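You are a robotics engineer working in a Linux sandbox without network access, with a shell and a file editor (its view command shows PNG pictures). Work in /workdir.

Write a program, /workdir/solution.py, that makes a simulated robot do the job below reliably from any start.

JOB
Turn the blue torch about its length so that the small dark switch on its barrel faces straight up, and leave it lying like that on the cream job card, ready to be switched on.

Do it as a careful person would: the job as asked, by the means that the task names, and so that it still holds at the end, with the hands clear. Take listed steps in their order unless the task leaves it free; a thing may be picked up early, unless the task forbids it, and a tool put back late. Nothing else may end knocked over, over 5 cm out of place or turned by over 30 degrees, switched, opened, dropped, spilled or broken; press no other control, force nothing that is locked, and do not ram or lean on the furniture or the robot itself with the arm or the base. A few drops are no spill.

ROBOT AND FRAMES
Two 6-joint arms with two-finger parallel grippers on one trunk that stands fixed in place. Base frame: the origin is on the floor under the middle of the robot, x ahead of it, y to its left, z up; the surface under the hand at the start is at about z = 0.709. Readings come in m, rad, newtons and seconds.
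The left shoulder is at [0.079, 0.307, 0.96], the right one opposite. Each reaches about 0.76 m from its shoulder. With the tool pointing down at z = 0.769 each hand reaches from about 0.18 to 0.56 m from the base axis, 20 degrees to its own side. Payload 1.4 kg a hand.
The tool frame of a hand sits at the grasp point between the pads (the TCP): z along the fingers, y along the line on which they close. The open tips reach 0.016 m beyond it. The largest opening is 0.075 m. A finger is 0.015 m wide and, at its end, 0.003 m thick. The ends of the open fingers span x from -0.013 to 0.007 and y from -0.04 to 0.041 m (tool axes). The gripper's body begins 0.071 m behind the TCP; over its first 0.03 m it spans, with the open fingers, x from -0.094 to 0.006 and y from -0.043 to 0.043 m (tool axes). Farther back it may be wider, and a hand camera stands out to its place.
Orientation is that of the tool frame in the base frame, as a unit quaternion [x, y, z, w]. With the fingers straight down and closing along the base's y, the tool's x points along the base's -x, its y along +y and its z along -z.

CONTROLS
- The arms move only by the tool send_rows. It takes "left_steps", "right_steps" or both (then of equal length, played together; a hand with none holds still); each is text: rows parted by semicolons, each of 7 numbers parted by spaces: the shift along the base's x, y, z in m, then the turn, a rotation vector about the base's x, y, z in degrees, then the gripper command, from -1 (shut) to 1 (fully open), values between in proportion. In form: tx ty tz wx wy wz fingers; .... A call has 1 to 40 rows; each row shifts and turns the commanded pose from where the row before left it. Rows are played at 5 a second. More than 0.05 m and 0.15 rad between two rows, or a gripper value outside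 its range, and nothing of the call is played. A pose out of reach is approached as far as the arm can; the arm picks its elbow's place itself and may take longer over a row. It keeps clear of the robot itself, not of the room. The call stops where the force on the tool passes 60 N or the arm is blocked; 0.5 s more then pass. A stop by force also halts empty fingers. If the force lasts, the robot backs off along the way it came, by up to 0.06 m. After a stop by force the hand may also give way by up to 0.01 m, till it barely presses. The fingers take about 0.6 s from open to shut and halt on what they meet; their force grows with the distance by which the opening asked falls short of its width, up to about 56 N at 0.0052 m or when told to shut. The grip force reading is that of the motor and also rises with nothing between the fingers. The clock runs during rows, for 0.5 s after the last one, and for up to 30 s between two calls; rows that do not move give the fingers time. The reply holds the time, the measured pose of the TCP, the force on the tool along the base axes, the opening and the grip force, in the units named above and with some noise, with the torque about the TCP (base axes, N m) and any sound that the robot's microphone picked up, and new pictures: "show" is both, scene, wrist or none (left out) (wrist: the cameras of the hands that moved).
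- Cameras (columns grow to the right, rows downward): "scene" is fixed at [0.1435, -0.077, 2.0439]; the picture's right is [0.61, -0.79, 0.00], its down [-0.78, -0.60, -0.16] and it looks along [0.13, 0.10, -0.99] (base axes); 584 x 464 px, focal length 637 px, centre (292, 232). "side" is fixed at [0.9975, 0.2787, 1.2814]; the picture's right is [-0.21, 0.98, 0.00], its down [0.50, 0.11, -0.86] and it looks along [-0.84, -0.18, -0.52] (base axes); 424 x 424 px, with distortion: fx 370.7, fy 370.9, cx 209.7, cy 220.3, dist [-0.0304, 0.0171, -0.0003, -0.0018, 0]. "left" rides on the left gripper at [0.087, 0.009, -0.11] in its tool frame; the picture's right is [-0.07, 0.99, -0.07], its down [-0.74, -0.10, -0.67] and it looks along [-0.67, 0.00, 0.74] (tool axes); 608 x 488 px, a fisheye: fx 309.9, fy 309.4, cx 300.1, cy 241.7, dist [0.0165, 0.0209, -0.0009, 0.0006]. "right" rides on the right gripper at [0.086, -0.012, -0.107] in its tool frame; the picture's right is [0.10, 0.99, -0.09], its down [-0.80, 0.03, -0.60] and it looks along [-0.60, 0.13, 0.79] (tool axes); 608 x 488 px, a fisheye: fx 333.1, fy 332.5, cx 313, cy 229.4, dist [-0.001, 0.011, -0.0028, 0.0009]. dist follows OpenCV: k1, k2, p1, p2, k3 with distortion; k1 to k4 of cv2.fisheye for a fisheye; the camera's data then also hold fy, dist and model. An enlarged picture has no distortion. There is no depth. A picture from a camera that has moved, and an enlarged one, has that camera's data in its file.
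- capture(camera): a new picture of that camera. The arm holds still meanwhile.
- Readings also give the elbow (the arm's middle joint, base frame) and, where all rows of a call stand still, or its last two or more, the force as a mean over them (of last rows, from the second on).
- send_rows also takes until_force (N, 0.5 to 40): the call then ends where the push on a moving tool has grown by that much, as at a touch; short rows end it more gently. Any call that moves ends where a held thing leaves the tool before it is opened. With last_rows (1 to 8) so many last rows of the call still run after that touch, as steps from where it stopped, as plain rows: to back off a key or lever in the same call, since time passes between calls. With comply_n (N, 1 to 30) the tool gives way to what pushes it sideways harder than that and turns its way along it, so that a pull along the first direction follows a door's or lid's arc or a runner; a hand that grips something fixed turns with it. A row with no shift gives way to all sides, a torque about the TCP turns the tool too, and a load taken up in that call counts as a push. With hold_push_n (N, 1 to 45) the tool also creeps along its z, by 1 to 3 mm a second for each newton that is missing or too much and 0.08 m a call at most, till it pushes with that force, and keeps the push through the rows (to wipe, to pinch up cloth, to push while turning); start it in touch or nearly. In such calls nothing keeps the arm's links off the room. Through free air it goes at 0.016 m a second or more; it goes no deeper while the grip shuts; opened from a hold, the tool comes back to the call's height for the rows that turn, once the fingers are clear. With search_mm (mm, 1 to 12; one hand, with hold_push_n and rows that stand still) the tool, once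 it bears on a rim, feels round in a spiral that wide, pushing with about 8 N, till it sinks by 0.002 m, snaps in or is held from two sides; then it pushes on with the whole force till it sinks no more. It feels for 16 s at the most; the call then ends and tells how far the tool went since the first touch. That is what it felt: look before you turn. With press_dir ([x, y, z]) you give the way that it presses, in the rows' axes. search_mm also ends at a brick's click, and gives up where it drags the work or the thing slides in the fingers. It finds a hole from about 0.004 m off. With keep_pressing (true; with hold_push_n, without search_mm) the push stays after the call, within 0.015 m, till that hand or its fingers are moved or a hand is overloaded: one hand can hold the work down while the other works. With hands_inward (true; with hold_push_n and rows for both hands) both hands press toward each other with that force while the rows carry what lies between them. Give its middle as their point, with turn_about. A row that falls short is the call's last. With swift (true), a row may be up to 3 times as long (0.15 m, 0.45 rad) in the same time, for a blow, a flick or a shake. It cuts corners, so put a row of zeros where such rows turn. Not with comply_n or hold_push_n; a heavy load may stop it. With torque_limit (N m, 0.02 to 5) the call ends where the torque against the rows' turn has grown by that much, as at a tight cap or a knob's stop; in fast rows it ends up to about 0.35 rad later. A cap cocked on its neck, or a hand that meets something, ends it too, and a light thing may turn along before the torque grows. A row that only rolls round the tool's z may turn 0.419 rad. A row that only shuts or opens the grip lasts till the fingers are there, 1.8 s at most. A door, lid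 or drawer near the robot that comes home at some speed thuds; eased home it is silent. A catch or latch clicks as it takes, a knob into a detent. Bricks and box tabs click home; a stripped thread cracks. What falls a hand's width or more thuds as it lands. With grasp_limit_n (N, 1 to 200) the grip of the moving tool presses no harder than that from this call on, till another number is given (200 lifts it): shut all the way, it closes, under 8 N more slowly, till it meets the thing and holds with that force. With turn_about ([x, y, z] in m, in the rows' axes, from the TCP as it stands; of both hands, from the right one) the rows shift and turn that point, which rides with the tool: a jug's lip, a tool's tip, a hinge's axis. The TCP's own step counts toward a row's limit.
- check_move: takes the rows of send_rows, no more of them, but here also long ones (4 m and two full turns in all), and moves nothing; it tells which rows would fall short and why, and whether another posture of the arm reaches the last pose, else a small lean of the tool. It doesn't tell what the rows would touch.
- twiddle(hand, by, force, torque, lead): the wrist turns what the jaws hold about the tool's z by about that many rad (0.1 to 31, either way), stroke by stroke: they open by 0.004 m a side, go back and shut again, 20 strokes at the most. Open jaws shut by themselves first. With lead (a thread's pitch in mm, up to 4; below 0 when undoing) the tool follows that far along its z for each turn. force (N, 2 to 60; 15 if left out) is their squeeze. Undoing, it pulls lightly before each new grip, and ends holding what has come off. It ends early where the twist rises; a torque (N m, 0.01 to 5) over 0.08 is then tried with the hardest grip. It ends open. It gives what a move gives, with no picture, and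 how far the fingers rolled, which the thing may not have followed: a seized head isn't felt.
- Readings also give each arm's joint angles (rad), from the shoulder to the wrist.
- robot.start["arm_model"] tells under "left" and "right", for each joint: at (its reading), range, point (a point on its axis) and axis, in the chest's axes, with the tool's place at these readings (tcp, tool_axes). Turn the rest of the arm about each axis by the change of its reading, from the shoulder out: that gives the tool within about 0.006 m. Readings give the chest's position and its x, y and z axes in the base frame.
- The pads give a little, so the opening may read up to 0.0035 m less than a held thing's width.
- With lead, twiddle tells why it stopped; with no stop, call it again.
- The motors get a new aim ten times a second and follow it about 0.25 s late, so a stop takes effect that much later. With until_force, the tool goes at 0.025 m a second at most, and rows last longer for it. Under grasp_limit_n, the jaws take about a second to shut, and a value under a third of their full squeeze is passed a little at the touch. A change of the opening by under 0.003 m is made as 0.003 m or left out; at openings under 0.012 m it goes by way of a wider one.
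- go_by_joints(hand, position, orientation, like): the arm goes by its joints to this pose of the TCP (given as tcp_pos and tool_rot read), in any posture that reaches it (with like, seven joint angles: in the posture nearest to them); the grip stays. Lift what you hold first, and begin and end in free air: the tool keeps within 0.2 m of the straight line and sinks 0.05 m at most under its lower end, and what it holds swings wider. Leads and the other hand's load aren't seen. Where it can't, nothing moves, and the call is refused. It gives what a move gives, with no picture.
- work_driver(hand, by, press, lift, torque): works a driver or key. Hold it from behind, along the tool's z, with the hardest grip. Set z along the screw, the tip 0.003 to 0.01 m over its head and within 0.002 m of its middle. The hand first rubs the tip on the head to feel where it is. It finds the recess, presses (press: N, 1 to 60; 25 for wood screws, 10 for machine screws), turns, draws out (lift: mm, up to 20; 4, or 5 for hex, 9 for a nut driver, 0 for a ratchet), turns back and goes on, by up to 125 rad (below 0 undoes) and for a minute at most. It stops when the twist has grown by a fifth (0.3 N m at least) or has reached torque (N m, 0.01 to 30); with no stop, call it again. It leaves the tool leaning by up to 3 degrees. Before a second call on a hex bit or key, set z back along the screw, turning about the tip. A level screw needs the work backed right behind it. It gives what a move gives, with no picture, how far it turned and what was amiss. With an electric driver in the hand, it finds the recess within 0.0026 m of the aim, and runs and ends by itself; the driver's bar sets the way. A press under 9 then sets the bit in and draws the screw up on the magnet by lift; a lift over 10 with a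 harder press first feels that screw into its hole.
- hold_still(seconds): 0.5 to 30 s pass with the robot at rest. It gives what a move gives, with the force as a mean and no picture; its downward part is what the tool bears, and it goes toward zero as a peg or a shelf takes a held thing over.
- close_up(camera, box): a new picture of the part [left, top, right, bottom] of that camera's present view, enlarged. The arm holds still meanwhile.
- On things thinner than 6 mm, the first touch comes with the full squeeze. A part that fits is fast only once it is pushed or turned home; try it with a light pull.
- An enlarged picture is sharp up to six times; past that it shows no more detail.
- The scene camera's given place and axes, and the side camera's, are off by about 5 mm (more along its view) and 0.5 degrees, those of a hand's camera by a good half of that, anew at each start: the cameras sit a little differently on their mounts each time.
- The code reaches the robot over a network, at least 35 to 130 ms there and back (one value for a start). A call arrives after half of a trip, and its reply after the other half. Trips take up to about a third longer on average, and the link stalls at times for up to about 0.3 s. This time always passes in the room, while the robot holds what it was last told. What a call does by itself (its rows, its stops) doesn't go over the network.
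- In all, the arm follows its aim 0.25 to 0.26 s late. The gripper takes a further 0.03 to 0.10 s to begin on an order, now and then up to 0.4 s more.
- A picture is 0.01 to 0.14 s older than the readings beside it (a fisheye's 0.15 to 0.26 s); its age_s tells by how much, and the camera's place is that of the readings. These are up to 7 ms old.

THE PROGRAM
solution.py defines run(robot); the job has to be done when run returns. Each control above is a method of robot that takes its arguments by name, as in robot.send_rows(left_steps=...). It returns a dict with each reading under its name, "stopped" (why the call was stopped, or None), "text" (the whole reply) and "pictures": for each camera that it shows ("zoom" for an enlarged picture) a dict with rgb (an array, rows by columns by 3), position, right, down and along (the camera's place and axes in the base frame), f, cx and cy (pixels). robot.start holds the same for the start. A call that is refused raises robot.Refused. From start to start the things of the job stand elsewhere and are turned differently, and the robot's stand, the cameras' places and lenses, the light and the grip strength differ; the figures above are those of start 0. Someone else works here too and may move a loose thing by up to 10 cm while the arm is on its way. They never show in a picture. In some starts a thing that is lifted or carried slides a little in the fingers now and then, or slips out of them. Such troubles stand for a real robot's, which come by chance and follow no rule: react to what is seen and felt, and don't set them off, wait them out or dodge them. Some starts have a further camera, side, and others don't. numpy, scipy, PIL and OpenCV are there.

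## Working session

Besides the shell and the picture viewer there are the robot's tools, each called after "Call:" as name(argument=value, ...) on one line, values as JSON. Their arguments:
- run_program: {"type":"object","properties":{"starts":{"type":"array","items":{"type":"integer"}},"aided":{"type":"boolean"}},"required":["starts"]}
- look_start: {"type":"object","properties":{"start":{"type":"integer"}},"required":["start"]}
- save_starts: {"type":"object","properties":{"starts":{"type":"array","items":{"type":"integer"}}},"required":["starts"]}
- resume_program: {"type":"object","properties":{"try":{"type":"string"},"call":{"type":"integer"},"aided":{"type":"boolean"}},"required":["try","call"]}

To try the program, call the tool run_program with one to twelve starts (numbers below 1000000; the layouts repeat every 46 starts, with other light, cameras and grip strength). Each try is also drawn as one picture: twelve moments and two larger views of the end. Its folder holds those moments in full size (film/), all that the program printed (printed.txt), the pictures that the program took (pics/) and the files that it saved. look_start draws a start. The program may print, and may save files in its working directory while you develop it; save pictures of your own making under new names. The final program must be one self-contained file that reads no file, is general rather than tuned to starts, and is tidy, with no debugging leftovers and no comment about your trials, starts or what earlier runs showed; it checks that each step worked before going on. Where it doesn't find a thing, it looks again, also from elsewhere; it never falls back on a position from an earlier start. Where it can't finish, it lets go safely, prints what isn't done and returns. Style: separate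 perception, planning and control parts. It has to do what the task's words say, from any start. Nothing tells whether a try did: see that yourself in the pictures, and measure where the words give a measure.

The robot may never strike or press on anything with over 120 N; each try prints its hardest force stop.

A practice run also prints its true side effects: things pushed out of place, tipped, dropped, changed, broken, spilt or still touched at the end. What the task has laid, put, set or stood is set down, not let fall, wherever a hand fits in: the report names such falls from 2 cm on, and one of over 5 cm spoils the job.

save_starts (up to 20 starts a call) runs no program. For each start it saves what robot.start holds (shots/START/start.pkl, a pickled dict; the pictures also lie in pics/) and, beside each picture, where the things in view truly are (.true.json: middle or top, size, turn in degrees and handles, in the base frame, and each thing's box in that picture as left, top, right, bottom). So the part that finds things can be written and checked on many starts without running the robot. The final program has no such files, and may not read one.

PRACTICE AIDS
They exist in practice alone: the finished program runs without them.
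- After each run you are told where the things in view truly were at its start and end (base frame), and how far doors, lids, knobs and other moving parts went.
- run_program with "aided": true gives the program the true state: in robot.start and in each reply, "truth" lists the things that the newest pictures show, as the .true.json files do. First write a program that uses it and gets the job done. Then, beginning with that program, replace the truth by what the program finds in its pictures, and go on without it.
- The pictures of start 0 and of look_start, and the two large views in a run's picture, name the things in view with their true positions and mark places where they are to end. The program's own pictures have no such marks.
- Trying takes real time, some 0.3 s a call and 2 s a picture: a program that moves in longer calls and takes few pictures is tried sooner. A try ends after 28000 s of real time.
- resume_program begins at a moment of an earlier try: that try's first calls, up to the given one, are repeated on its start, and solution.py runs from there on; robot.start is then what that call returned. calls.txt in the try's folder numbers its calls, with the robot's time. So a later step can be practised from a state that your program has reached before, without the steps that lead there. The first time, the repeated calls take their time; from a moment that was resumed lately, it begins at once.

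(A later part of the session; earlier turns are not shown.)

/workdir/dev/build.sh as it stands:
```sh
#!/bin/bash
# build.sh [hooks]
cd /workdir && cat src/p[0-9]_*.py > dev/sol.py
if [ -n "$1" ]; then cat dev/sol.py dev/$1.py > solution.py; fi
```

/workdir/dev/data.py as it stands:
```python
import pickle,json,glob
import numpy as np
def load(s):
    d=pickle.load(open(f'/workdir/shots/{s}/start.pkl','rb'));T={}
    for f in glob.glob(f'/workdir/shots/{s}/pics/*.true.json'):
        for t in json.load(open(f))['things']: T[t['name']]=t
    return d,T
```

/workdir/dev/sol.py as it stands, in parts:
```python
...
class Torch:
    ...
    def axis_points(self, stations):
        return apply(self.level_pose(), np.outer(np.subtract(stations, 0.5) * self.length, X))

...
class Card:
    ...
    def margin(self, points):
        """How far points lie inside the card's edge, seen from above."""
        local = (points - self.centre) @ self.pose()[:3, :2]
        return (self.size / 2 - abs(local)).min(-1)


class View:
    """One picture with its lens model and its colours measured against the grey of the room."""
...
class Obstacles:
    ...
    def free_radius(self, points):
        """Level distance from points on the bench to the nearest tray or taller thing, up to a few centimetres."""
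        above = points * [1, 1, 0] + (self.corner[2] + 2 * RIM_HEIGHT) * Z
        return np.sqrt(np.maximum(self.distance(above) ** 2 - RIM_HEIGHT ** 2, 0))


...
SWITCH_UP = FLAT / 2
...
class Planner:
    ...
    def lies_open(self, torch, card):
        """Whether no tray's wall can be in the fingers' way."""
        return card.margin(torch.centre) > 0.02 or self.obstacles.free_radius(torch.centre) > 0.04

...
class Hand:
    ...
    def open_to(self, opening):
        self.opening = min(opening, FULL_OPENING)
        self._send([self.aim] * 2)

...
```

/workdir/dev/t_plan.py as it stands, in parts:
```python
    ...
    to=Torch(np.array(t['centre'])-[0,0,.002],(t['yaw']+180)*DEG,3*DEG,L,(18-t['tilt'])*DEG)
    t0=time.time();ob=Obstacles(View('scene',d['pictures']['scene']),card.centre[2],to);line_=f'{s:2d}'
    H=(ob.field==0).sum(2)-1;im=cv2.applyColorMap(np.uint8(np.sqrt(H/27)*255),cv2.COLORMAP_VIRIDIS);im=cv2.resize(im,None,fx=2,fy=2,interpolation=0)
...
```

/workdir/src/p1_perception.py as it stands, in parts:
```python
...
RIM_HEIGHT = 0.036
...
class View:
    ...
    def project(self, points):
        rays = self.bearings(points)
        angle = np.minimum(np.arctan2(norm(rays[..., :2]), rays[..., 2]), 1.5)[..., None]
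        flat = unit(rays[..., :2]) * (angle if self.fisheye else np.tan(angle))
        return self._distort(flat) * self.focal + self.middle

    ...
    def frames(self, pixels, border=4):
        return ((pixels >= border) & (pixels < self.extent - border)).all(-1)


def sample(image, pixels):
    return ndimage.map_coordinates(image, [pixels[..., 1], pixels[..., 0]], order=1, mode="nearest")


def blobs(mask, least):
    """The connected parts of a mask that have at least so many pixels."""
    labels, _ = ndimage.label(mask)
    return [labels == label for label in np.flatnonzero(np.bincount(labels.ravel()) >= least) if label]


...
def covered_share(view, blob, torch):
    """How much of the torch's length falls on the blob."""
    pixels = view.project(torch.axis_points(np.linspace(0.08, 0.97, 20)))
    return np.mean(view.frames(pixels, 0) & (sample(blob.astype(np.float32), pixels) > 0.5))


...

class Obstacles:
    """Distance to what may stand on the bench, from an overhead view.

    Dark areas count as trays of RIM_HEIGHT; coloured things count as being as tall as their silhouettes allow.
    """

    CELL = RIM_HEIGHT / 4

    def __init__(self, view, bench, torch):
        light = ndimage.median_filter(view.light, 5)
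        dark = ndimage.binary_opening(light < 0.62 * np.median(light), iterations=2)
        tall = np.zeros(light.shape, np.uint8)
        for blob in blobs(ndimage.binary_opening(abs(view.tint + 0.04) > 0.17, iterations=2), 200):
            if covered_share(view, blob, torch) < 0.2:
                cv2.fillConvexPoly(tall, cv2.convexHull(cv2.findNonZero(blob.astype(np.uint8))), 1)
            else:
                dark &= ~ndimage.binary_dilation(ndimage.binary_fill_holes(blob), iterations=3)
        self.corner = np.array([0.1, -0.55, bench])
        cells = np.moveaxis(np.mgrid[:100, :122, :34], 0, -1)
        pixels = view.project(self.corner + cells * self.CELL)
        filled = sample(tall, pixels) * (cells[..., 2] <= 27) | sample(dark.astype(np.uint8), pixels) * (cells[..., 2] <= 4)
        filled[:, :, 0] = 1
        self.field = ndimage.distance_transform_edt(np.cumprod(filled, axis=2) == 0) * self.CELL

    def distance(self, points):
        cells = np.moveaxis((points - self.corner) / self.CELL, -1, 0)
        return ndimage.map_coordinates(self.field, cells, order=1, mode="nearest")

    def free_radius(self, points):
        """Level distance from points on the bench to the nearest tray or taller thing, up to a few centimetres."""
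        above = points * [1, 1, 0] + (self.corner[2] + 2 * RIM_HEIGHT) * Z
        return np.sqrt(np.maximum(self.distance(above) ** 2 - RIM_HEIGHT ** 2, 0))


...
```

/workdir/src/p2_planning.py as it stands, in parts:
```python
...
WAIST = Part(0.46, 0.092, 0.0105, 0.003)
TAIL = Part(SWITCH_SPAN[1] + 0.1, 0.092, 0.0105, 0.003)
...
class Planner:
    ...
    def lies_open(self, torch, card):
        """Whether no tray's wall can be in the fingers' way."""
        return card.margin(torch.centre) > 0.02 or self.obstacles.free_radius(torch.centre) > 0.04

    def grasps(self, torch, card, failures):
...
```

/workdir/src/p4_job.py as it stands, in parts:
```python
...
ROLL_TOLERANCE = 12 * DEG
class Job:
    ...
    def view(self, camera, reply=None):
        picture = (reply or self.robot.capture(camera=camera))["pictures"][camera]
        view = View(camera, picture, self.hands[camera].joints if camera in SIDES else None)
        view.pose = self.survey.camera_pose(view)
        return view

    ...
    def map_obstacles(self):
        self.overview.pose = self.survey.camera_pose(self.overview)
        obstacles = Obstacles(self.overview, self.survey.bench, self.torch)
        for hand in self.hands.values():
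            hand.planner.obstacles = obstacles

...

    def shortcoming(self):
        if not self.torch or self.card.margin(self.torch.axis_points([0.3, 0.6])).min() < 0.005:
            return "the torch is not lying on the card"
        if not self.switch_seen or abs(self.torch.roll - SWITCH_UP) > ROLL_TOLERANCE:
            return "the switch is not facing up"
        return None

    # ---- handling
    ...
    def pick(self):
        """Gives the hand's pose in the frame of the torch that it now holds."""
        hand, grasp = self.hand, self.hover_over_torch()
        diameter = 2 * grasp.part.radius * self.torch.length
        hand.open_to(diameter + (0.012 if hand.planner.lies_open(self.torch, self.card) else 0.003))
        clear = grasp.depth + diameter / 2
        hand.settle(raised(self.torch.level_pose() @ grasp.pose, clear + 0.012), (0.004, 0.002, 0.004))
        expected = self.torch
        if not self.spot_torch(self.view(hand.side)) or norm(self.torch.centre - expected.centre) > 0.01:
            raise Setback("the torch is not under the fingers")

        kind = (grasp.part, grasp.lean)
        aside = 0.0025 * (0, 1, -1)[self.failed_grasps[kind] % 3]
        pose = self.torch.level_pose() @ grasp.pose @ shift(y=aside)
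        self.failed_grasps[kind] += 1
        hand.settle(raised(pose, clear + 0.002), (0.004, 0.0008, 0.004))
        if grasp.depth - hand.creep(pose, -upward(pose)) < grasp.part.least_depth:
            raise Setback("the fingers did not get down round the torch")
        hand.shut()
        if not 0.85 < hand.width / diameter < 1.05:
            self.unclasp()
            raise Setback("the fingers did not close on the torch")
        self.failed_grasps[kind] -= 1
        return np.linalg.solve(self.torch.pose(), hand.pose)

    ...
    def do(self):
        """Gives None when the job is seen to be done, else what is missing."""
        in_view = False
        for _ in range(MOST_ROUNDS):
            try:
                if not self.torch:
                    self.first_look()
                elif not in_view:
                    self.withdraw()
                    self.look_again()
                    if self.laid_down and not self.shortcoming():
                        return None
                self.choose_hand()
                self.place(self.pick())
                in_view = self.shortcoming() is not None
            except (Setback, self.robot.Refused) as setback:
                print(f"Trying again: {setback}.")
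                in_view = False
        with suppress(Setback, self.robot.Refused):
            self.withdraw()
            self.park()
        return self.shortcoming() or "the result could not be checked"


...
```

```bash
cd /workdir; python3 - <<'E'
p='/workdir/src/p2_planning.py';s=open(p).read()
s=s.replace('''        return card.margin(torch.centre) > 0.02 or self.obstacles.free_radius(torch.centre) > 0.04
''','''        barrel = torch.axis_points([WAIST.station, TAIL.station])
        return card.margin(barrel).min() > 0.02 or self.obstacles.free_radius(barrel).min() > 0.04
''')
open(p,'w').write(s)
E
cd dev; ./build.sh hooks; python3 t_plan.py
```

```text
 0 r  0.6 @0.46 p  2  l  0 sw-30 m 15 o 6 sl0.52 0.67 cl 22 43  air 30 32 t1
 1 r 36.3 @0.62 p 18  l  0 sw-20 m 15 o 6 sl1.00 1.18 cl 21 34  air 25 25 t1
 2 r  0.7 @0.46 p 18  l  0 sw 20 m 16 o17 sl0.79 0.68 cl 42 41 open air 30 35 t1
 3 r  0.8 @0.46 p 18  l  0 sw 60 m 14 o15 sl0.59 0.79 cl 51 54  air 30 41 t1
 4 r  0.6 @0.46 p 18  l  0 sw 10 m 15 o15 sl0.87 0.64 cl 29 54  air 30 33 t1
 5 l  0.5 @0.46 p 18  l  0 sw-60 m 17 o 7 sl0.98 0.71 cl 50 36  air 30 44 t1
 6 l  0.7 @0.46 p 18  l  0 sw-60 m 11 o 7 sl0.73 0.74 cl 31 56  air 30 35 t1
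 7 r  0.4 @0.46 p 18  l  0 sw 20 m 11 o 6 sl1.07 0.70 cl 26 53  air 28 28 t1
 8 r  1.2 @0.46 p 18  l  0 sw 70 m 12 o25 sl0.87 1.16 cl 51 53  air 30 46 t1
 9 r  0.3 @0.46 p 18  l  0 sw 20 m 13 o 6 sl0.73 0.82 cl 52 52  air 30 43 t1
10 l  0.4 @0.46 p 22  l  0 sw-20 m 13 o 7 sl1.09 0.49 cl 31 48  air 30 33 t1
11 l  0.7 @0.46 p 18  l  0 sw 40 m  9 o 7 sl1.06 0.44 cl 26 54  air 1 28 t1
12 r  0.6 @0.46 p 18  l  0 sw 70 m 12 o 6 sl1.02 0.97 cl 30 53  air 28 28 t1
13 l  7.0 @0.46 p 50  l  0 sw-30 m  2 o41 sl1.01 0.25 cl -1 19  air 25 25 t0
14 l 15.5 @0.17 p 50  l 18 sw-80 m 10 o 8 sl0.45 0.86 cl 31 29  air 18 18 t0
15 r  0.5 @0.46 p 26  l  0 sw 30 m 15 o 7 sl0.61 1.07 cl 38 58  air 29 29 t1
16 r  0.9 @0.46 p  2  l  0 sw 60 m 11 o 7 sl0.53 0.75 cl 41 45  air 30 44 t1
17 r  0.5 @0.46 p  6  l  0 sw-20 m 16 o 6 sl0.71 0.74 cl 21 45  air 30 31 t1
18 l  0.5 @0.46 p 18  l  0 sw-50 m 12 o 6 sl0.86 0.96 cl 23 32  air 30 32 t1
19 r  1.2 @0.46 p 46  l  0 sw 30 m 12 o16 sl0.54 1.22 cl 35 15  air 30 45 t1
20 l 14.8 @0.17 p 46  l-18 sw-20 m 16 o 7 sl0.39 1.11 cl 25 37  air 18 18 t0
21 l  0.4 @0.46 p 14  l  0 sw-10 m 16 o 7 sl0.99 0.72 cl 24 53  air 30 30 t1
22 l  1.1 @0.46 p 38  l  0 sw-60 m 17 o15 sl0.78 0.28 cl 22 17  air 29 29 t1
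23 r  1.5 @0.46 p 46  l  0 sw-50 m 11 o 6 sl0.18 0.76 cl 38 29  air 30 47 t1
24 l  0.3 @0.46 p 18  l  0 sw 10 m 12 o 6 sl1.10 0.78 cl 28 53  air 30 31 t1
25 r  2.6 @0.46 p -6  l  0 sw 70 m  4 o25 sl0.56 0.56 cl 37 39  air 30 44 t1
26 r 36.4 @0.62 p 26  l  0 sw-20 m 13 o 6 sl0.52 0.84 cl 23 54  air 26 26 t1
27 l  0.6 @0.46 p 18  l  0 sw-60 m 13 o 6 sl1.19 0.76 cl 29 53  air 30 32 t1
28 l  1.0 @0.46 p 34  l  0 sw  0 m 11 o17 sl0.48 0.49 cl 36 54  air 30 34 t0
29 l  0.3 @0.46 p 18  l  0 sw-20 m 14 o 7 sl1.05 0.67 cl 31 54  air 30 30 t1
30 l 15.2 @0.17 p 42  l-18 sw 10 m 10 o 7 sl0.34 0.71 cl 32 17  air 23 23 t0
31 l  0.6 @0.46 p 22  l  0 sw-60 m 12 o 7 sl0.76 0.61 cl 55 57  air 30 46 t1
32 l  0.4 @0.46 p 10  l  0 sw-10 m 15 o 7 sl0.93 0.72 cl 27 50  air 30 30 t1
33 r  1.6 @0.46 p 50  l  0 sw-60 m 12 o 7 sl0.32 0.62 cl 28 19  air 30 47 t1
34 l  0.7 @0.46 p 18  l  0 sw-60 m 11 o 7 sl1.10 0.86 cl 51 54  air 30 43 t1
35 r  0.8 @0.46 p 42  l  0 sw 10 m 10 o 6 sl0.51 0.28 cl 17 41  air 27 27 t1
```

```bash
cd /workdir/dev; python3 - <<'E'
from sol import *
from data import load
im=cv2.imread('c.png');im=cv2.resize(im,None,fx=.6,fy=.6,interpolation=cv2.INTER_AREA)
d,T=load(2);a=d['pictures']['scene']['rgb'][...,::-1];a=cv2.resize(a,None,fx=.75,fy=.75,interpolation=cv2.INTER_AREA)
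v=View('scene',d['pictures']['scene']);l=ndimage.median_filter(v.light,5);b=np.uint8(np.dstack([l<.62*np.median(l),l<.75*np.median(l),v.pink<-.04])*255);b=cv2.resize(b,a.shape[1::-1])
r=np.vstack([a,b]);r=np.pad(r,((0,max(0,im.shape[0]-r.shape[0])),(0,0),(0,0)))[:im.shape[0]]
cv2.imwrite('d.png',np.hstack([im,r]))
E
```

```text
(no output)
```

View /workdir/dev/d.png

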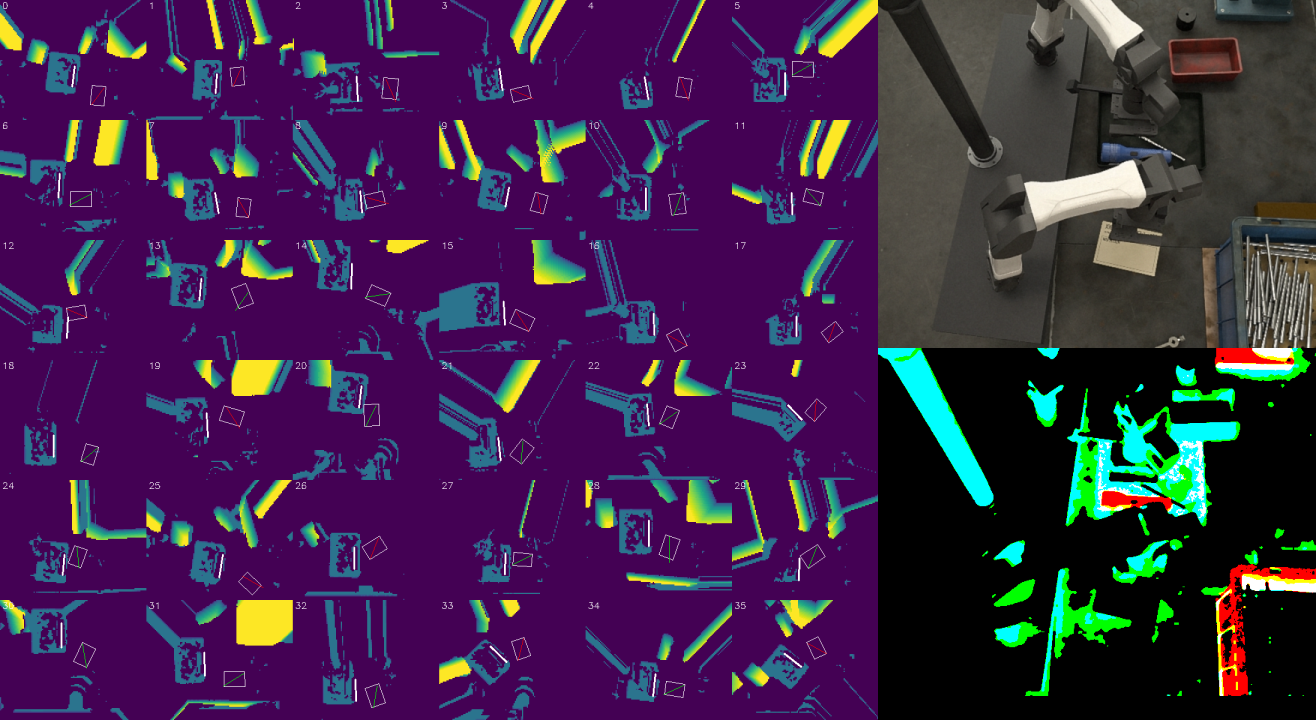

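```bash
cd /workdir/dev; python3 - <<'E'
from sol import *
from data import load
O=[]
for s in (2,4,16,18,27,32,8,23):
    d,T=load(s);a=d['pictures']['scene']['rgb'][...,::-1].copy()
    v=View('scene',d['pictures']['scene']);t=cv2.GaussianBlur(v.tint,(0,0),1.5)
    b=np.uint8(np.dstack([t>.13,t>.07,t<-.21])*255)
    O.append(cv2.resize(np.hstack([a,b]),None,fx=.42,fy=.42,interpolation=cv2.INTER_AREA))
O=[cv2.resize(o,O[0].shape[1::-1]) for o in O]
cv2.imwrite('d.png',np.vstack([np.hstack(O[i:i+2]) for i in range(0,8,2)]))
E
```

```text
(no output)
```

View /workdir/dev/d.png

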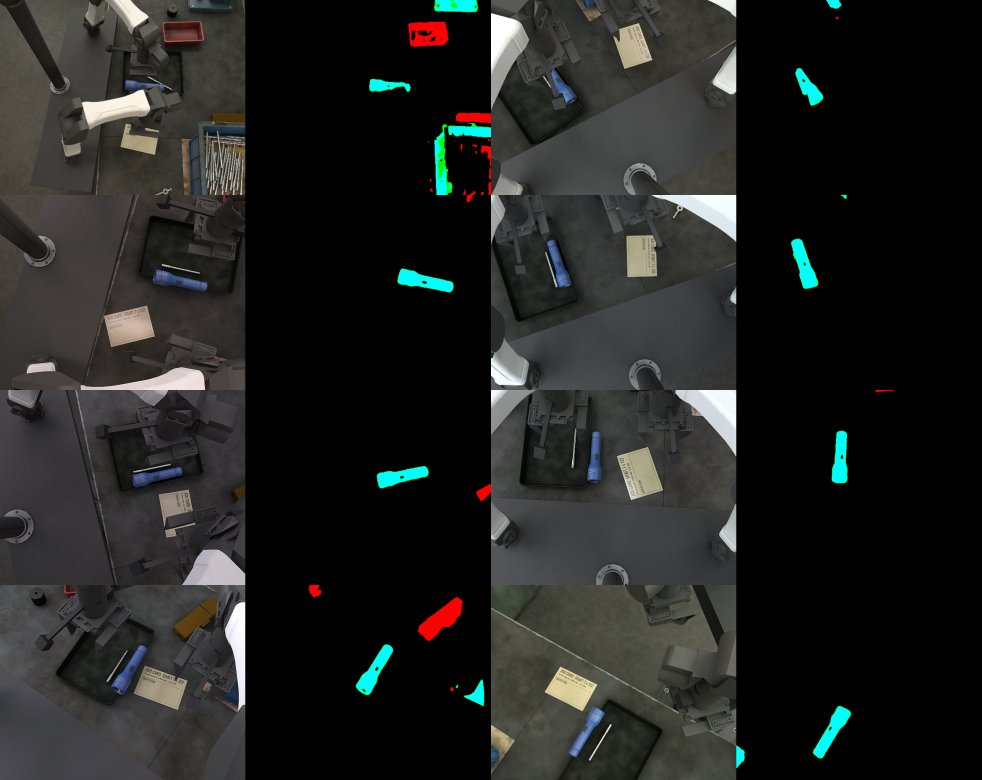

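```bash
cd /workdir; python3 - <<'E'
p='/workdir/src/p1_perception.py';s=open(p).read()
a=s.index('class Obstacles:');b=s.index('    def distance(self, points):')
s=s[:a]+'''class Obstacles:
    """Distance to what may stand on the bench, from an overhead view.

    Dark areas count as trays. Coloured things, and whatever lies out of the picture ahead of the parked hands,
    count as being as tall as the picture allows.
    """

    CELL = RIM_HEIGHT / 4
    TALLEST = 0.245
    PARKED_REACH = 0.39

    def __init__(self, view, bench, torch):
        light = ndimage.median_filter(view.light, 5)
        dark = ndimage.binary_opening(light < 0.62 * np.median(light), iterations=2).astype(np.uint8)
        coloured = np.zeros_like(dark)
        for blob in blobs(ndimage.binary_opening((view.tint > 0.085) | (view.tint < -0.21), iterations=2), 200):
            blob = ndimage.binary_dilation(ndimage.binary_fill_holes(blob), iterations=3)
            if covered_share(view, blob, torch) < 0.2:
                cv2.fillConvexPoly(coloured, cv2.convexHull(cv2.findNonZero(blob.astype(np.uint8))), 1)
            else:
                dark[blob] = 0
        self.corner = np.array([0.1, -0.55, bench])
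        offsets = np.moveaxis(np.mgrid[:100, :122, :36], 0, -1) * self.CELL
        pixels = view.project(self.corner + offsets)
        ahead = self.corner[0] + offsets[..., 0] > self.PARKED_REACH
        heights = np.where(view.frames(pixels, 0), sample(self.TALLEST * coloured + RIM_HEIGHT * dark, pixels),
                           self.TALLEST * ahead)
        filled = offsets[..., 2] < np.minimum(heights, self.TALLEST) + self.CELL / 2
        self.field = ndimage.distance_transform_edt(np.cumprod(filled, axis=2) == 0) * self.CELL

'''+s[b:]
open(p,'w').write(s)
p='/workdir/src/p4_job.py';s=open(p).read()
s=s.replace('''        diameter = 2 * grasp.part.radius * self.torch.length
        hand.open_to(diameter + (0.012 if hand.planner.lies_open(self.torch, self.card) else 0.003))
''','''        kind, diameter = (grasp.part, grasp.lean), 2 * grasp.part.radius * self.torch.length
        roomy = hand.planner.lies_open(self.torch, self.card) and self.failed_grasps[kind] % 2 == 0
        hand.open_to(diameter + (0.012 if roomy else 0.003))
''').replace('''        kind = (grasp.part, grasp.lean)
''','')
open(p,'w').write(s)
E
cd dev; ./build.sh hooks; python3 t_plan.py | awk '$3>1.3 || /open/' ; python3 -c "
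import cv2;im=cv2.imread('c.png');cv2.imwrite('d.png',cv2.resize(im,None,fx=.6,fy=.6,interpolation=cv2.INTER_AREA))"
```

```text
 1 r 36.3 @0.62 p 18  l  0 sw-20 m 15 o 6 sl1.00 1.18 cl 23 27  air 25 25 t1
 8 r  1.6 @0.46 p 18  l  0 sw 70 m 12 o25 sl0.87 1.16 cl 51 54  air 30 40 t1
13 l  7.0 @0.46 p 50  l  0 sw-30 m  2 o41 sl1.01 0.25 cl -1 19  air -11 25 t1
14 l 15.5 @0.17 p 50  l 18 sw-80 m 10 o 8 sl0.45 0.86 cl 31 29  air -20 18 t0
20 l 14.8 @0.17 p 46  l-18 sw-20 m 16 o 7 sl0.39 1.11 cl 25 37  air 18 18 t0
23 r  1.5 @0.46 p 46  l  0 sw-50 m 11 o 6 sl0.18 0.76 cl 38 29  air 30 45 t1
25 r  2.6 @0.46 p -6  l  0 sw 70 m  4 o25 sl0.56 0.56 cl 40 39  air 15 39 t1
26 r 36.8 @0.62 p 26  l  0 sw 90 m 17 o 6 sl0.52 0.75 cl 23 19  air 8 26 t1
30 l 15.2 @0.17 p 42  l-18 sw 10 m 10 o 7 sl0.34 0.71 cl 32 17  air 23 23 t0
33 r  1.6 @0.46 p 50  l  0 sw-60 m 12 o 7 sl0.32 0.62 cl 28 19  air 0 35 t1
```

View /workdir/dev/d.png

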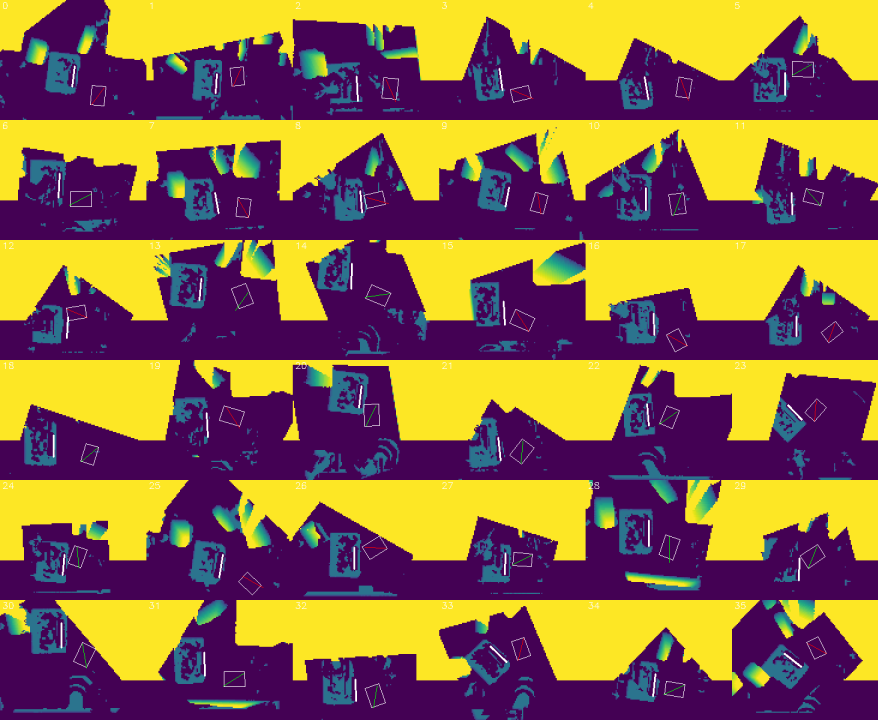

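```bash
cd /workdir; python3 - <<'E'
p='/workdir/src/p1_perception.py';s=open(p).read()
s=s.replace("def __init__(self, view, bench, torch):\n        light","def __init__(self, view, card, torch):\n        light").replace("np.array([0.1, -0.55, bench])","np.array([0.1, -0.55, card.centre[2]])")
s=s.replace('''        pixels = view.project(self.corner + offsets)
        ahead = self.corner[0] + offsets[..., 0] > self.PARKED_REACH
''','''        points = self.corner + offsets
        pixels = view.project(points)
        ahead = (points[..., 0] > self.PARKED_REACH) & (card.margin(points) < -0.04)
''')
open(p,'w').write(s)
p='/workdir/src/p4_job.py';s=open(p).read()
s=s.replace("Obstacles(self.overview, self.survey.bench, self.torch)","Obstacles(self.overview, self.card, self.torch)")
s=s.replace('''    def shortcoming(self):
        if not self.torch or self.card.margin(self.torch.axis_points([0.3, 0.6])).min() < 0.005:
            return "the torch is not lying on the card"
        if not self.switch_seen or abs(self.torch.roll - SWITCH_UP) > ROLL_TOLERANCE:
            return "the switch is not facing up"
        return None
''','''    def on_card(self):
        return self.laid_down and self.card.margin(self.torch.axis_points([0.3, 0.6])).min() > 0.005

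    def switch_up(self):
        return self.switch_seen and abs(self.torch.roll - SWITCH_UP) < ROLL_TOLERANCE
''')
s=s.replace("if self.laid_down and not self.shortcoming():","if self.on_card() and self.switch_up():").replace("in_view = self.shortcoming() is not None","in_view = self.on_card() and not self.switch_up()")
s=s.replace('''        return self.shortcoming() or "the result could not be checked"
''','''        return "the switch was not seen to face up" if self.on_card() else "the torch is not lying on the card"
''')
open(p,'w').write(s)
E
cd dev; sed -i 's/card.centre\[2\],to)/card,to)/' t_plan.py; ./build.sh hooks
```

```text
(no output)
```

Call:
run_program(starts=[26,14,20,30], aided=true)

```text
start 26: the program ran to its end; ended at 223 s after 168 calls; force stops 0; side effects: none; picture: runs/015_start26/film.png
truly, at the start (base frame, m): torch middle [0.412, 0.086, 0.789], turned 179.0 degrees; job card middle [0.492, -0.067, 0.767], turned 122.0 degrees; steel shaft stand middle [0.517, 0.507, 0.787], turned 169.0 degrees; red parts bin middle [0.587, 0.384, 0.796], turned -146.0 degrees; shaft blank middle [0.413, 0.113, 0.776], turned 84.0 degrees; felt wiping pad middle [0.562, 0.767, 0.778]; driving dog middle [0.464, -0.391, 0.773], turned -153.0 degrees; dog thumb screw middle [0.499, -0.373, 0.773], turned to 0.0 degrees (shut 0.0, open 810.0); dark green tray middle [0.434, 0.156, 0.783], turned 179.0 degrees; comparator plunger middle [0.73, 0.588, 0.844], slid to -0.0 (shut 0.0, open 0.012)
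truly, at the end (base frame, m): torch middle [0.481, -0.07, 0.789], turned 148.0 degrees; job card middle [0.476, -0.081, 0.767], turned 118.0 degrees; driving dog middle [0.464, -0.391, 0.773], turned -153.0 degrees; dog thumb screw middle [0.499, -0.373, 0.773], turned to 0.0 degrees (shut 0.0, open 810.0); steel shaft stand middle [0.517, 0.507, 0.787], turned 169.0 degrees; shaft blank middle [0.48, -0.56, 0.771], turned -177.0 degrees; dark green tray middle [0.434, 0.156, 0.783], turned 179.0 degrees; shaft blank middle [0.413, 0.113, 0.776], turned 84.0 degrees; red parts bin middle [0.587, 0.384, 0.796], turned -146.0 degrees; feed handwheel middle [0.176, -0.798, 0.868], turned to 0.0 degrees (shut -720.0, open 720.0)
truly, parts that move: dog thumb screw turns from 0 (shut) to 810 (open) degrees: 0 at the start, 0 to 0 on the way, 0 at the end; comparator plunger slides from 0 (shut) to 12 (open) mm: -0 at the start, -0 to -0 on the way, -0 at the end; yellow gauge case lid turns from 0 (shut) to 110 (open) degrees: -0 at the start, -0 to -0 on the way, -0 at the end; dog screw stem slides from -1 (shut) to 3 (open) mm: -0 at the start, -0 to -0 on the way, -0 at the end; feed handwheel turns from -720 (shut) to 720 (open) degrees: 0 at the start, 0 to 0 on the way, 0 at the end

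start 14: the program ran to its end; ended at 146 s after 104 calls; force stops 0; side effects: none; picture: runs/015_start14/film.png
truly, at the start (base frame, m): torch middle [0.727, 0.108, 0.813], turned 178.0 degrees; job card middle [0.583, -0.094, 0.787], turned 67.0 degrees
truly, at the end (base frame, m): torch middle [0.592, -0.084, 0.813], turned 100.0 degrees; job card middle [0.583, -0.094, 0.788], turned 67.0 degrees; feed handwheel middle [0.429, -0.747, 0.892], turned to 0.0 degrees (shut -720.0, open 720.0); spark-out knob middle [0.316, -0.822, 1.008], turned to 0.0 degrees (shut 0.0, open 180.0)
truly, parts that move: feed handwheel turns from -720 (shut) to 720 (open) degrees: 0 at the start, 0 to 0 on the way, 0 at the end; spark-out knob turns from 0 (shut) to 180 (open) degrees: 0 at the start, 0 to 0 on the way, 0 at the end; dog thumb screw turns from 0 (shut) to 810 (open) degrees: 0 at the start, 0 to 0 on the way, 0 at the end

start 20: the program ran to its end; ended at 126 s after 82 calls; force stops 0; side effects: none; picture: runs/015_start20/film.png
truly, at the start (base frame, m): torch middle [0.723, 0.043, 0.83], turned 174.0 degrees; job card middle [0.586, -0.043, 0.804], turned -178.0 degrees
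truly, at the end (base frame, m): torch middle [0.586, -0.044, 0.826], turned 146.0 degrees; job card middle [0.593, -0.046, 0.804], turned -178.0 degrees
truly, parts that move: yellow gauge case lid turns from 0 (shut) to 110 (open) degrees: -0 at the start, -0 to -0 on the way, -0 at the end

start 30: the program ran to its end; ended at 318 s after 243 calls; force stops 0; side effects: dark tray was pushed out of place; picture: runs/015_start30/film.png
truly, at the start (base frame, m): torch middle [0.735, 0.086, 0.818], turned -180.0 degrees; job card middle [0.587, -0.087, 0.789], turned -25.0 degrees
truly, at the end (base frame, m): torch middle [0.567, -0.086, 0.814], turned 141.0 degrees; job card middle [0.591, -0.093, 0.789], turned -24.0 degrees
truly, parts that move: yellow gauge case lid turns from 0 (shut) to 110 (open) degrees: -0 at the start, -0 to -0 on the way, -0 at the end; dog thumb screw turns from 0 (shut) to 810 (open) degrees: 0 at the start, 0 to 0 on the way, 0 at the end
```

```bash
cd /workdir; cat > dev/p.sh <<'E'
#!/bin/bash
grep -v '^ *$' /workdir/runs/$1_start$2/printed.txt | grep -Ev "${3:-^  add}" | sed 's/  */ /g' | cut -c1-170
E
chmod +x dev/p.sh; dev/p.sh 015 30 '^  add| card (True|False)'
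```

```text
[6] v3 side torch [0.734 0.084 0.811] yaw 0.9 pitch 3.1 roll 19.7 | err [-1.2 -1.9 -7. ] 0.9 tilt 0 
survey bench 0.7841 L 0.1853 [0.1581 0.1126] | err card [-1.8 -3.8 -4.9] size [2.1 1.6] L 0.986
[35] v6 left torch [0.731 0.087 0.809] yaw 0.8 pitch 3.2 roll 19.3 | err [-3.5 0.9 -9.2] 0.8 tilt 0 
survey bench 0.7837 L 0.1860 [0.1582 0.1128] | err card [-4.5 -1.1 -5.3] size [2.2 1.8] L 0.989
 left [ 0. 0.7 0.2 1. 0.6 -0.6] [ 1. 0.3 -0.4] [-0.4 0.3 0.2]
grasp left pitch 42 lean -18 flip False at 0.17 cost 15.0 open False
[40] v10 left torch [0.728 0.09 0.809] yaw 0.9 pitch 3.7 roll 13.2 | err [-7.4 4.1 -8.7] 0.9 tilt 0 sc 0.93
 settle [-1.9 1.6 1.1] F [-6.7, 2.3, 0.9] w 0.0521
[43] v11 left torch [0.727 0.089 0.809] yaw 0.9 pitch 3.5 roll 13.2 | err [-7.5 3.4 -8.6] 0.9 tilt 0 unseen sc 0.94
 settle [-0.2 0. -2.2] F [-8.4, 1.9, -0.6] w 0.0521
 creep [-0.3 -0.2 1. ] F [-9.2, 3.7, 2.0] w 0.0521 [0.794, 0.843]
 shut 0.252 L F [-1.9, 1.6, 2.3] w 0.0468
 settle [-0.7 0.3 -2.6] F [6.7, -1.9, -2.3] w 0.0468
[66] v12 left torch [0.726 0.087 0.844] yaw 1.0 pitch 4.1 roll 13.7 | err [-7. 0.4 -6.3] -0.0 tilt 1 unseen sc 0.86
 hold [0.6 2.5 0.3] aside 0.2 turn [-0. 0.3 0.1]
[72] v14 left torch [ 0.585 -0.08 0.845] yaw -57.9 pitch 3.4 roll 19.3 | err [-6.1 1.4 -6. ] 0.1 tilt 6 unseen sc 0.92
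 hold [ 0.3 0.3 -0. ] aside -0.0 turn [ 0. -0.2 -0.1]
 settle [ 8.1 -7.6 18.2] F [-1.4, 1.7, 11.8] w 0.0468
 creep [ 8. -5.6 56.1] F [1.8, -0.9, 16.1] w 0.0468 [0.819, 0.874]
[94] v17 left torch [ 0.516 -0.123 0.807] yaw -50.6 pitch 3.1 roll -27.0 | err [-9. -2.5 -0.7] -2.6 tilt 143 sc 0.92
[100] v18 scene torch [ 0.514 -0.124 0.783] yaw -50.6 pitch 3.0 roll -27.0 | err [-11.1 -3.3 -25.2] -2.6 tilt 143 unseen sc 0.92
grasp left pitch 46 lean -18 flip False at 0.46 cost 2.4 open True
[107] v19 left torch [ 0.515 -0.123 0.807] yaw -50.9 pitch 3.2 roll -126.0 | err [-10.2 -2.3 -1.1] -2.9 tilt 143 unseen sc 0.81
grasp left pitch 50 lean -18 flip False at 0.62 cost 37.8 open True
[111] v20 left torch [ 0.517 -0.123 0.806] yaw -50.7 pitch 3.1 roll -126.0 | err [-8.4 -1.8 -1.9] -2.7 tilt 143 unseen sc 0.88
 settle [ 2.5 -0.7 1.5] F [0.3, -0.7, 1.3] w 0.0458
[116] v21 left torch [ 0.514 -0.123 0.807] yaw -50.9 pitch 3.2 roll -126.0 | err [-10.6 -1.5 -1. ] -2.9 tilt 143 unseen sc 0.99
 settle [-1.5 -0.4 -3.8] F [-5.1, 3.1, -1.5] w 0.0458
 creep [ 0.9 0.1 -0. ] F [-5.6, 5.0, 1.2] w 0.0458 [0.764, 0.852]
 shut 0.170 L F [-3.2, 4.0, 2.3] w 0.0317
 settle [ 2.1 -0.7 1.5] F [4.0, -3.5, -2.9] w 0.0317
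 hold [ 0. -0. 0.] aside -0.3 turn [ 0. 0. -0.]
 hold [-0. -0. 0.] aside -0.3 turn [-0. 0. -0.]
 settle [-1.2 -0.4 -0. ] F [-1.6, 1.9, -0.4] w 0.0317
 creep [ 6.2 -4. 33.7] F [6.5, -6.2, 2.2] w 0.0317 [0.778, 0.845]
[159] v27 left torch [ 0.565 -0.085 0.807] yaw -40.2 pitch 2.9 roll -90.0 | err [-7. -2.8 -3.5] -3.2 tilt 108 unseen sc 0.93
grasp left pitch 50 lean -18 flip False at 0.62 cost 26.1 open True
[163] v28 left torch [ 0.562 -0.083 0.802] yaw -40.1 pitch 3.4 roll -90.0 | err [-9.8 -1. -7.7] -3.1 tilt 108 unseen sc 0.93
 settle [0.5 1.1 2.5] F [-7.4, 4.1, 0.3] w 0.0458
[167] v29 left torch [ 0.561 -0.085 0.806] yaw -40.5 pitch 3.1 roll -90.0 | err [-11.3 -2.7 -3.5] -3.5 tilt 108 unseen sc 0.97
 settle [-0.5 0.3 -0.5] F [-7.8, 5.7, 1.0] w 0.0458
 creep [-0.3 0.6 -0.1] F [-3.3, 3.0, 1.2] w 0.0458 [0.773, 0.847]
 shut 0.170 L F [-2.9, 4.0, 1.1] w 0.0317
 settle [ 0. 0.6 -0. ] F [4.0, -2.5, -3.5] w 0.0317
 hold [0. 0. 0.] aside -0.5 turn [-0. -0. 0.]
 hold [-0. -0. 0.] aside -0.5 turn [-0. 0. -0.]
 settle [-2.2 -0.7 -1.8] F [1.5, -1.1, -4.1] w 0.0317
 creep [ 5.4 -4.1 33.1] F [-0.6, -0.1, 3.5] w 0.0317 [0.782, 0.847]
[207] v36 left torch [ 0.564 -0.087 0.807] yaw -39.7 pitch 3.0 roll -54.0 | err [-7.3 -3.6 -5.1] -2.7 tilt 72 unseen sc 0.92
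grasp left pitch 42 lean -18 flip False at 0.46 cost 13.4 open True
[211] v37 left torch [ 0.563 -0.083 0.807] yaw -39.5 pitch 3.1 roll -52.6 | err [-8.4 0.4 -5. ] -2.5 tilt 72 sc 0.87
 settle [ 0.2 -0.5 -2.3] F [-0.8, 1.5, 0.9] w 0.0458
[217] v38 left torch [ 0.56 -0.085 0.807] yaw -39.9 pitch 3.1 roll -49.7 | err [-10.8 -2.4 -4.7] -2.9 tilt 72 sc 0.58
 settle [-0.7 0. -2.6] F [-6.0, 4.3, -0.2] w 0.0458
 creep [-0.4 0.4 -0.7] F [1.8, -0.1, 1.6] w 0.0458 [0.778, 0.847]
 shut 0.170 L F [2.1, -0.6, 1.0] w 0.0317
 settle [ 0. 1.2 -2. ] F [7.3, -5.0, -4.0] w 0.0317
[237] v39 left torch [ 0.561 -0.084 0.818] yaw -39.5 pitch 3.4 roll -49.2 | err [-9. -3.2 -2.9] -3.5 tilt 71 unseen sc 0.94
 hold [-0.7 0.1 -0.5] aside -0.1 turn [ 0. 0.2 -0. ]
[241] v42 left torch [ 0.55 -0.079 0.818] yaw -39.7 pitch 3.7 roll -18.6 | err [-8.7 -1.1 -3.6] -1.7 tilt 41 unseen sc 0.93
 hold [ 0.3 -0.4 -0. ] aside 0.2 turn [ 0. 0.1 -0.2]
 settle [-2.1 -2.6 1.8] F [3.3, -3.4, -2.6] w 0.0317
 creep [ 4.4 -3.3 33.4] F [-2.1, 0.7, 1.8] w 0.0317 [0.779, 0.852]
[255] v45 left torch [ 0.557 -0.087 0.808] yaw -39.4 pitch 3.1 roll -19.3 | err [-7.7 -1.4 -6.4] -1.4 tilt 36 sc 0.84
grasp left pitch 42 lean -18 flip False at 0.46 cost 1.4 open True
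[258] v46 left torch [ 0.558 -0.085 0.807] yaw -39.2 pitch 3.0 roll -18.4 | err [-6.8 1.2 -7.3] -1.2 tilt 36 sc 0.91
 settle [-0.1 -0.2 1.4] F [-10.3, 6.1, 0.0] w 0.0466
[263] v47 left torch [ 0.556 -0.087 0.806] yaw -39.6 pitch 3.1 roll -18.1 | err [-9.2 -1.4 -7.8] -1.6 tilt 36 sc 0.67
 settle [-0.7 -0.1 -2.7] F [0.6, -0.6, 0.9] w 0.0466
 creep [ 0.1 1. -1.4] F [0.7, 0.9, 1.1] w 0.0466 [0.779, 0.849]
 shut 0.170 L F [5.4, -3.1, 2.2] w 0.0317
 settle [-1.8 0.3 -2.1] F [-0.4, -0.3, -4.1] w 0.0317
 hold [-0. -0. 0.] aside -1.1 turn [ 0. 0. -0.]
[285] v51 left torch [ 0.551 -0.079 0.824] yaw -39.6 pitch 1.4 roll 17.2 | err [-7.7 1.5 -1.7] 0.4 tilt 1 unseen sc 0.63
 hold [ 0.2 -2. -4.2] aside 0.8 turn [ 0. 2.1 -0.8]
 settle [ 0.3 0.9 -0. ] F [-0.4, 0.1, -2.4] w 0.0317
 creep [ 6.5 -5.1 34. ] F [4.9, -3.5, 4.3] w 0.0317 [0.789, 0.841]
 ! send_rows None ["left hand out of reach, approached as far as the arm can: row 1 (row 1: the arm can't take that pose from this posture; short by 0.0 m and 0.052 rad)"
Trying again: the left arm stopped: out of reach.
[308] v54 scene torch [ 0.559 -0.086 0.779] yaw -38.8 pitch 2.9 roll 22.7 | err [ -7.8 0.2 -35.1] 0.2 tilt 0 sc 0.63
The torch lies on the card with its switch up.
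clock 317.7 cpu 18 views 59 moves 175
```

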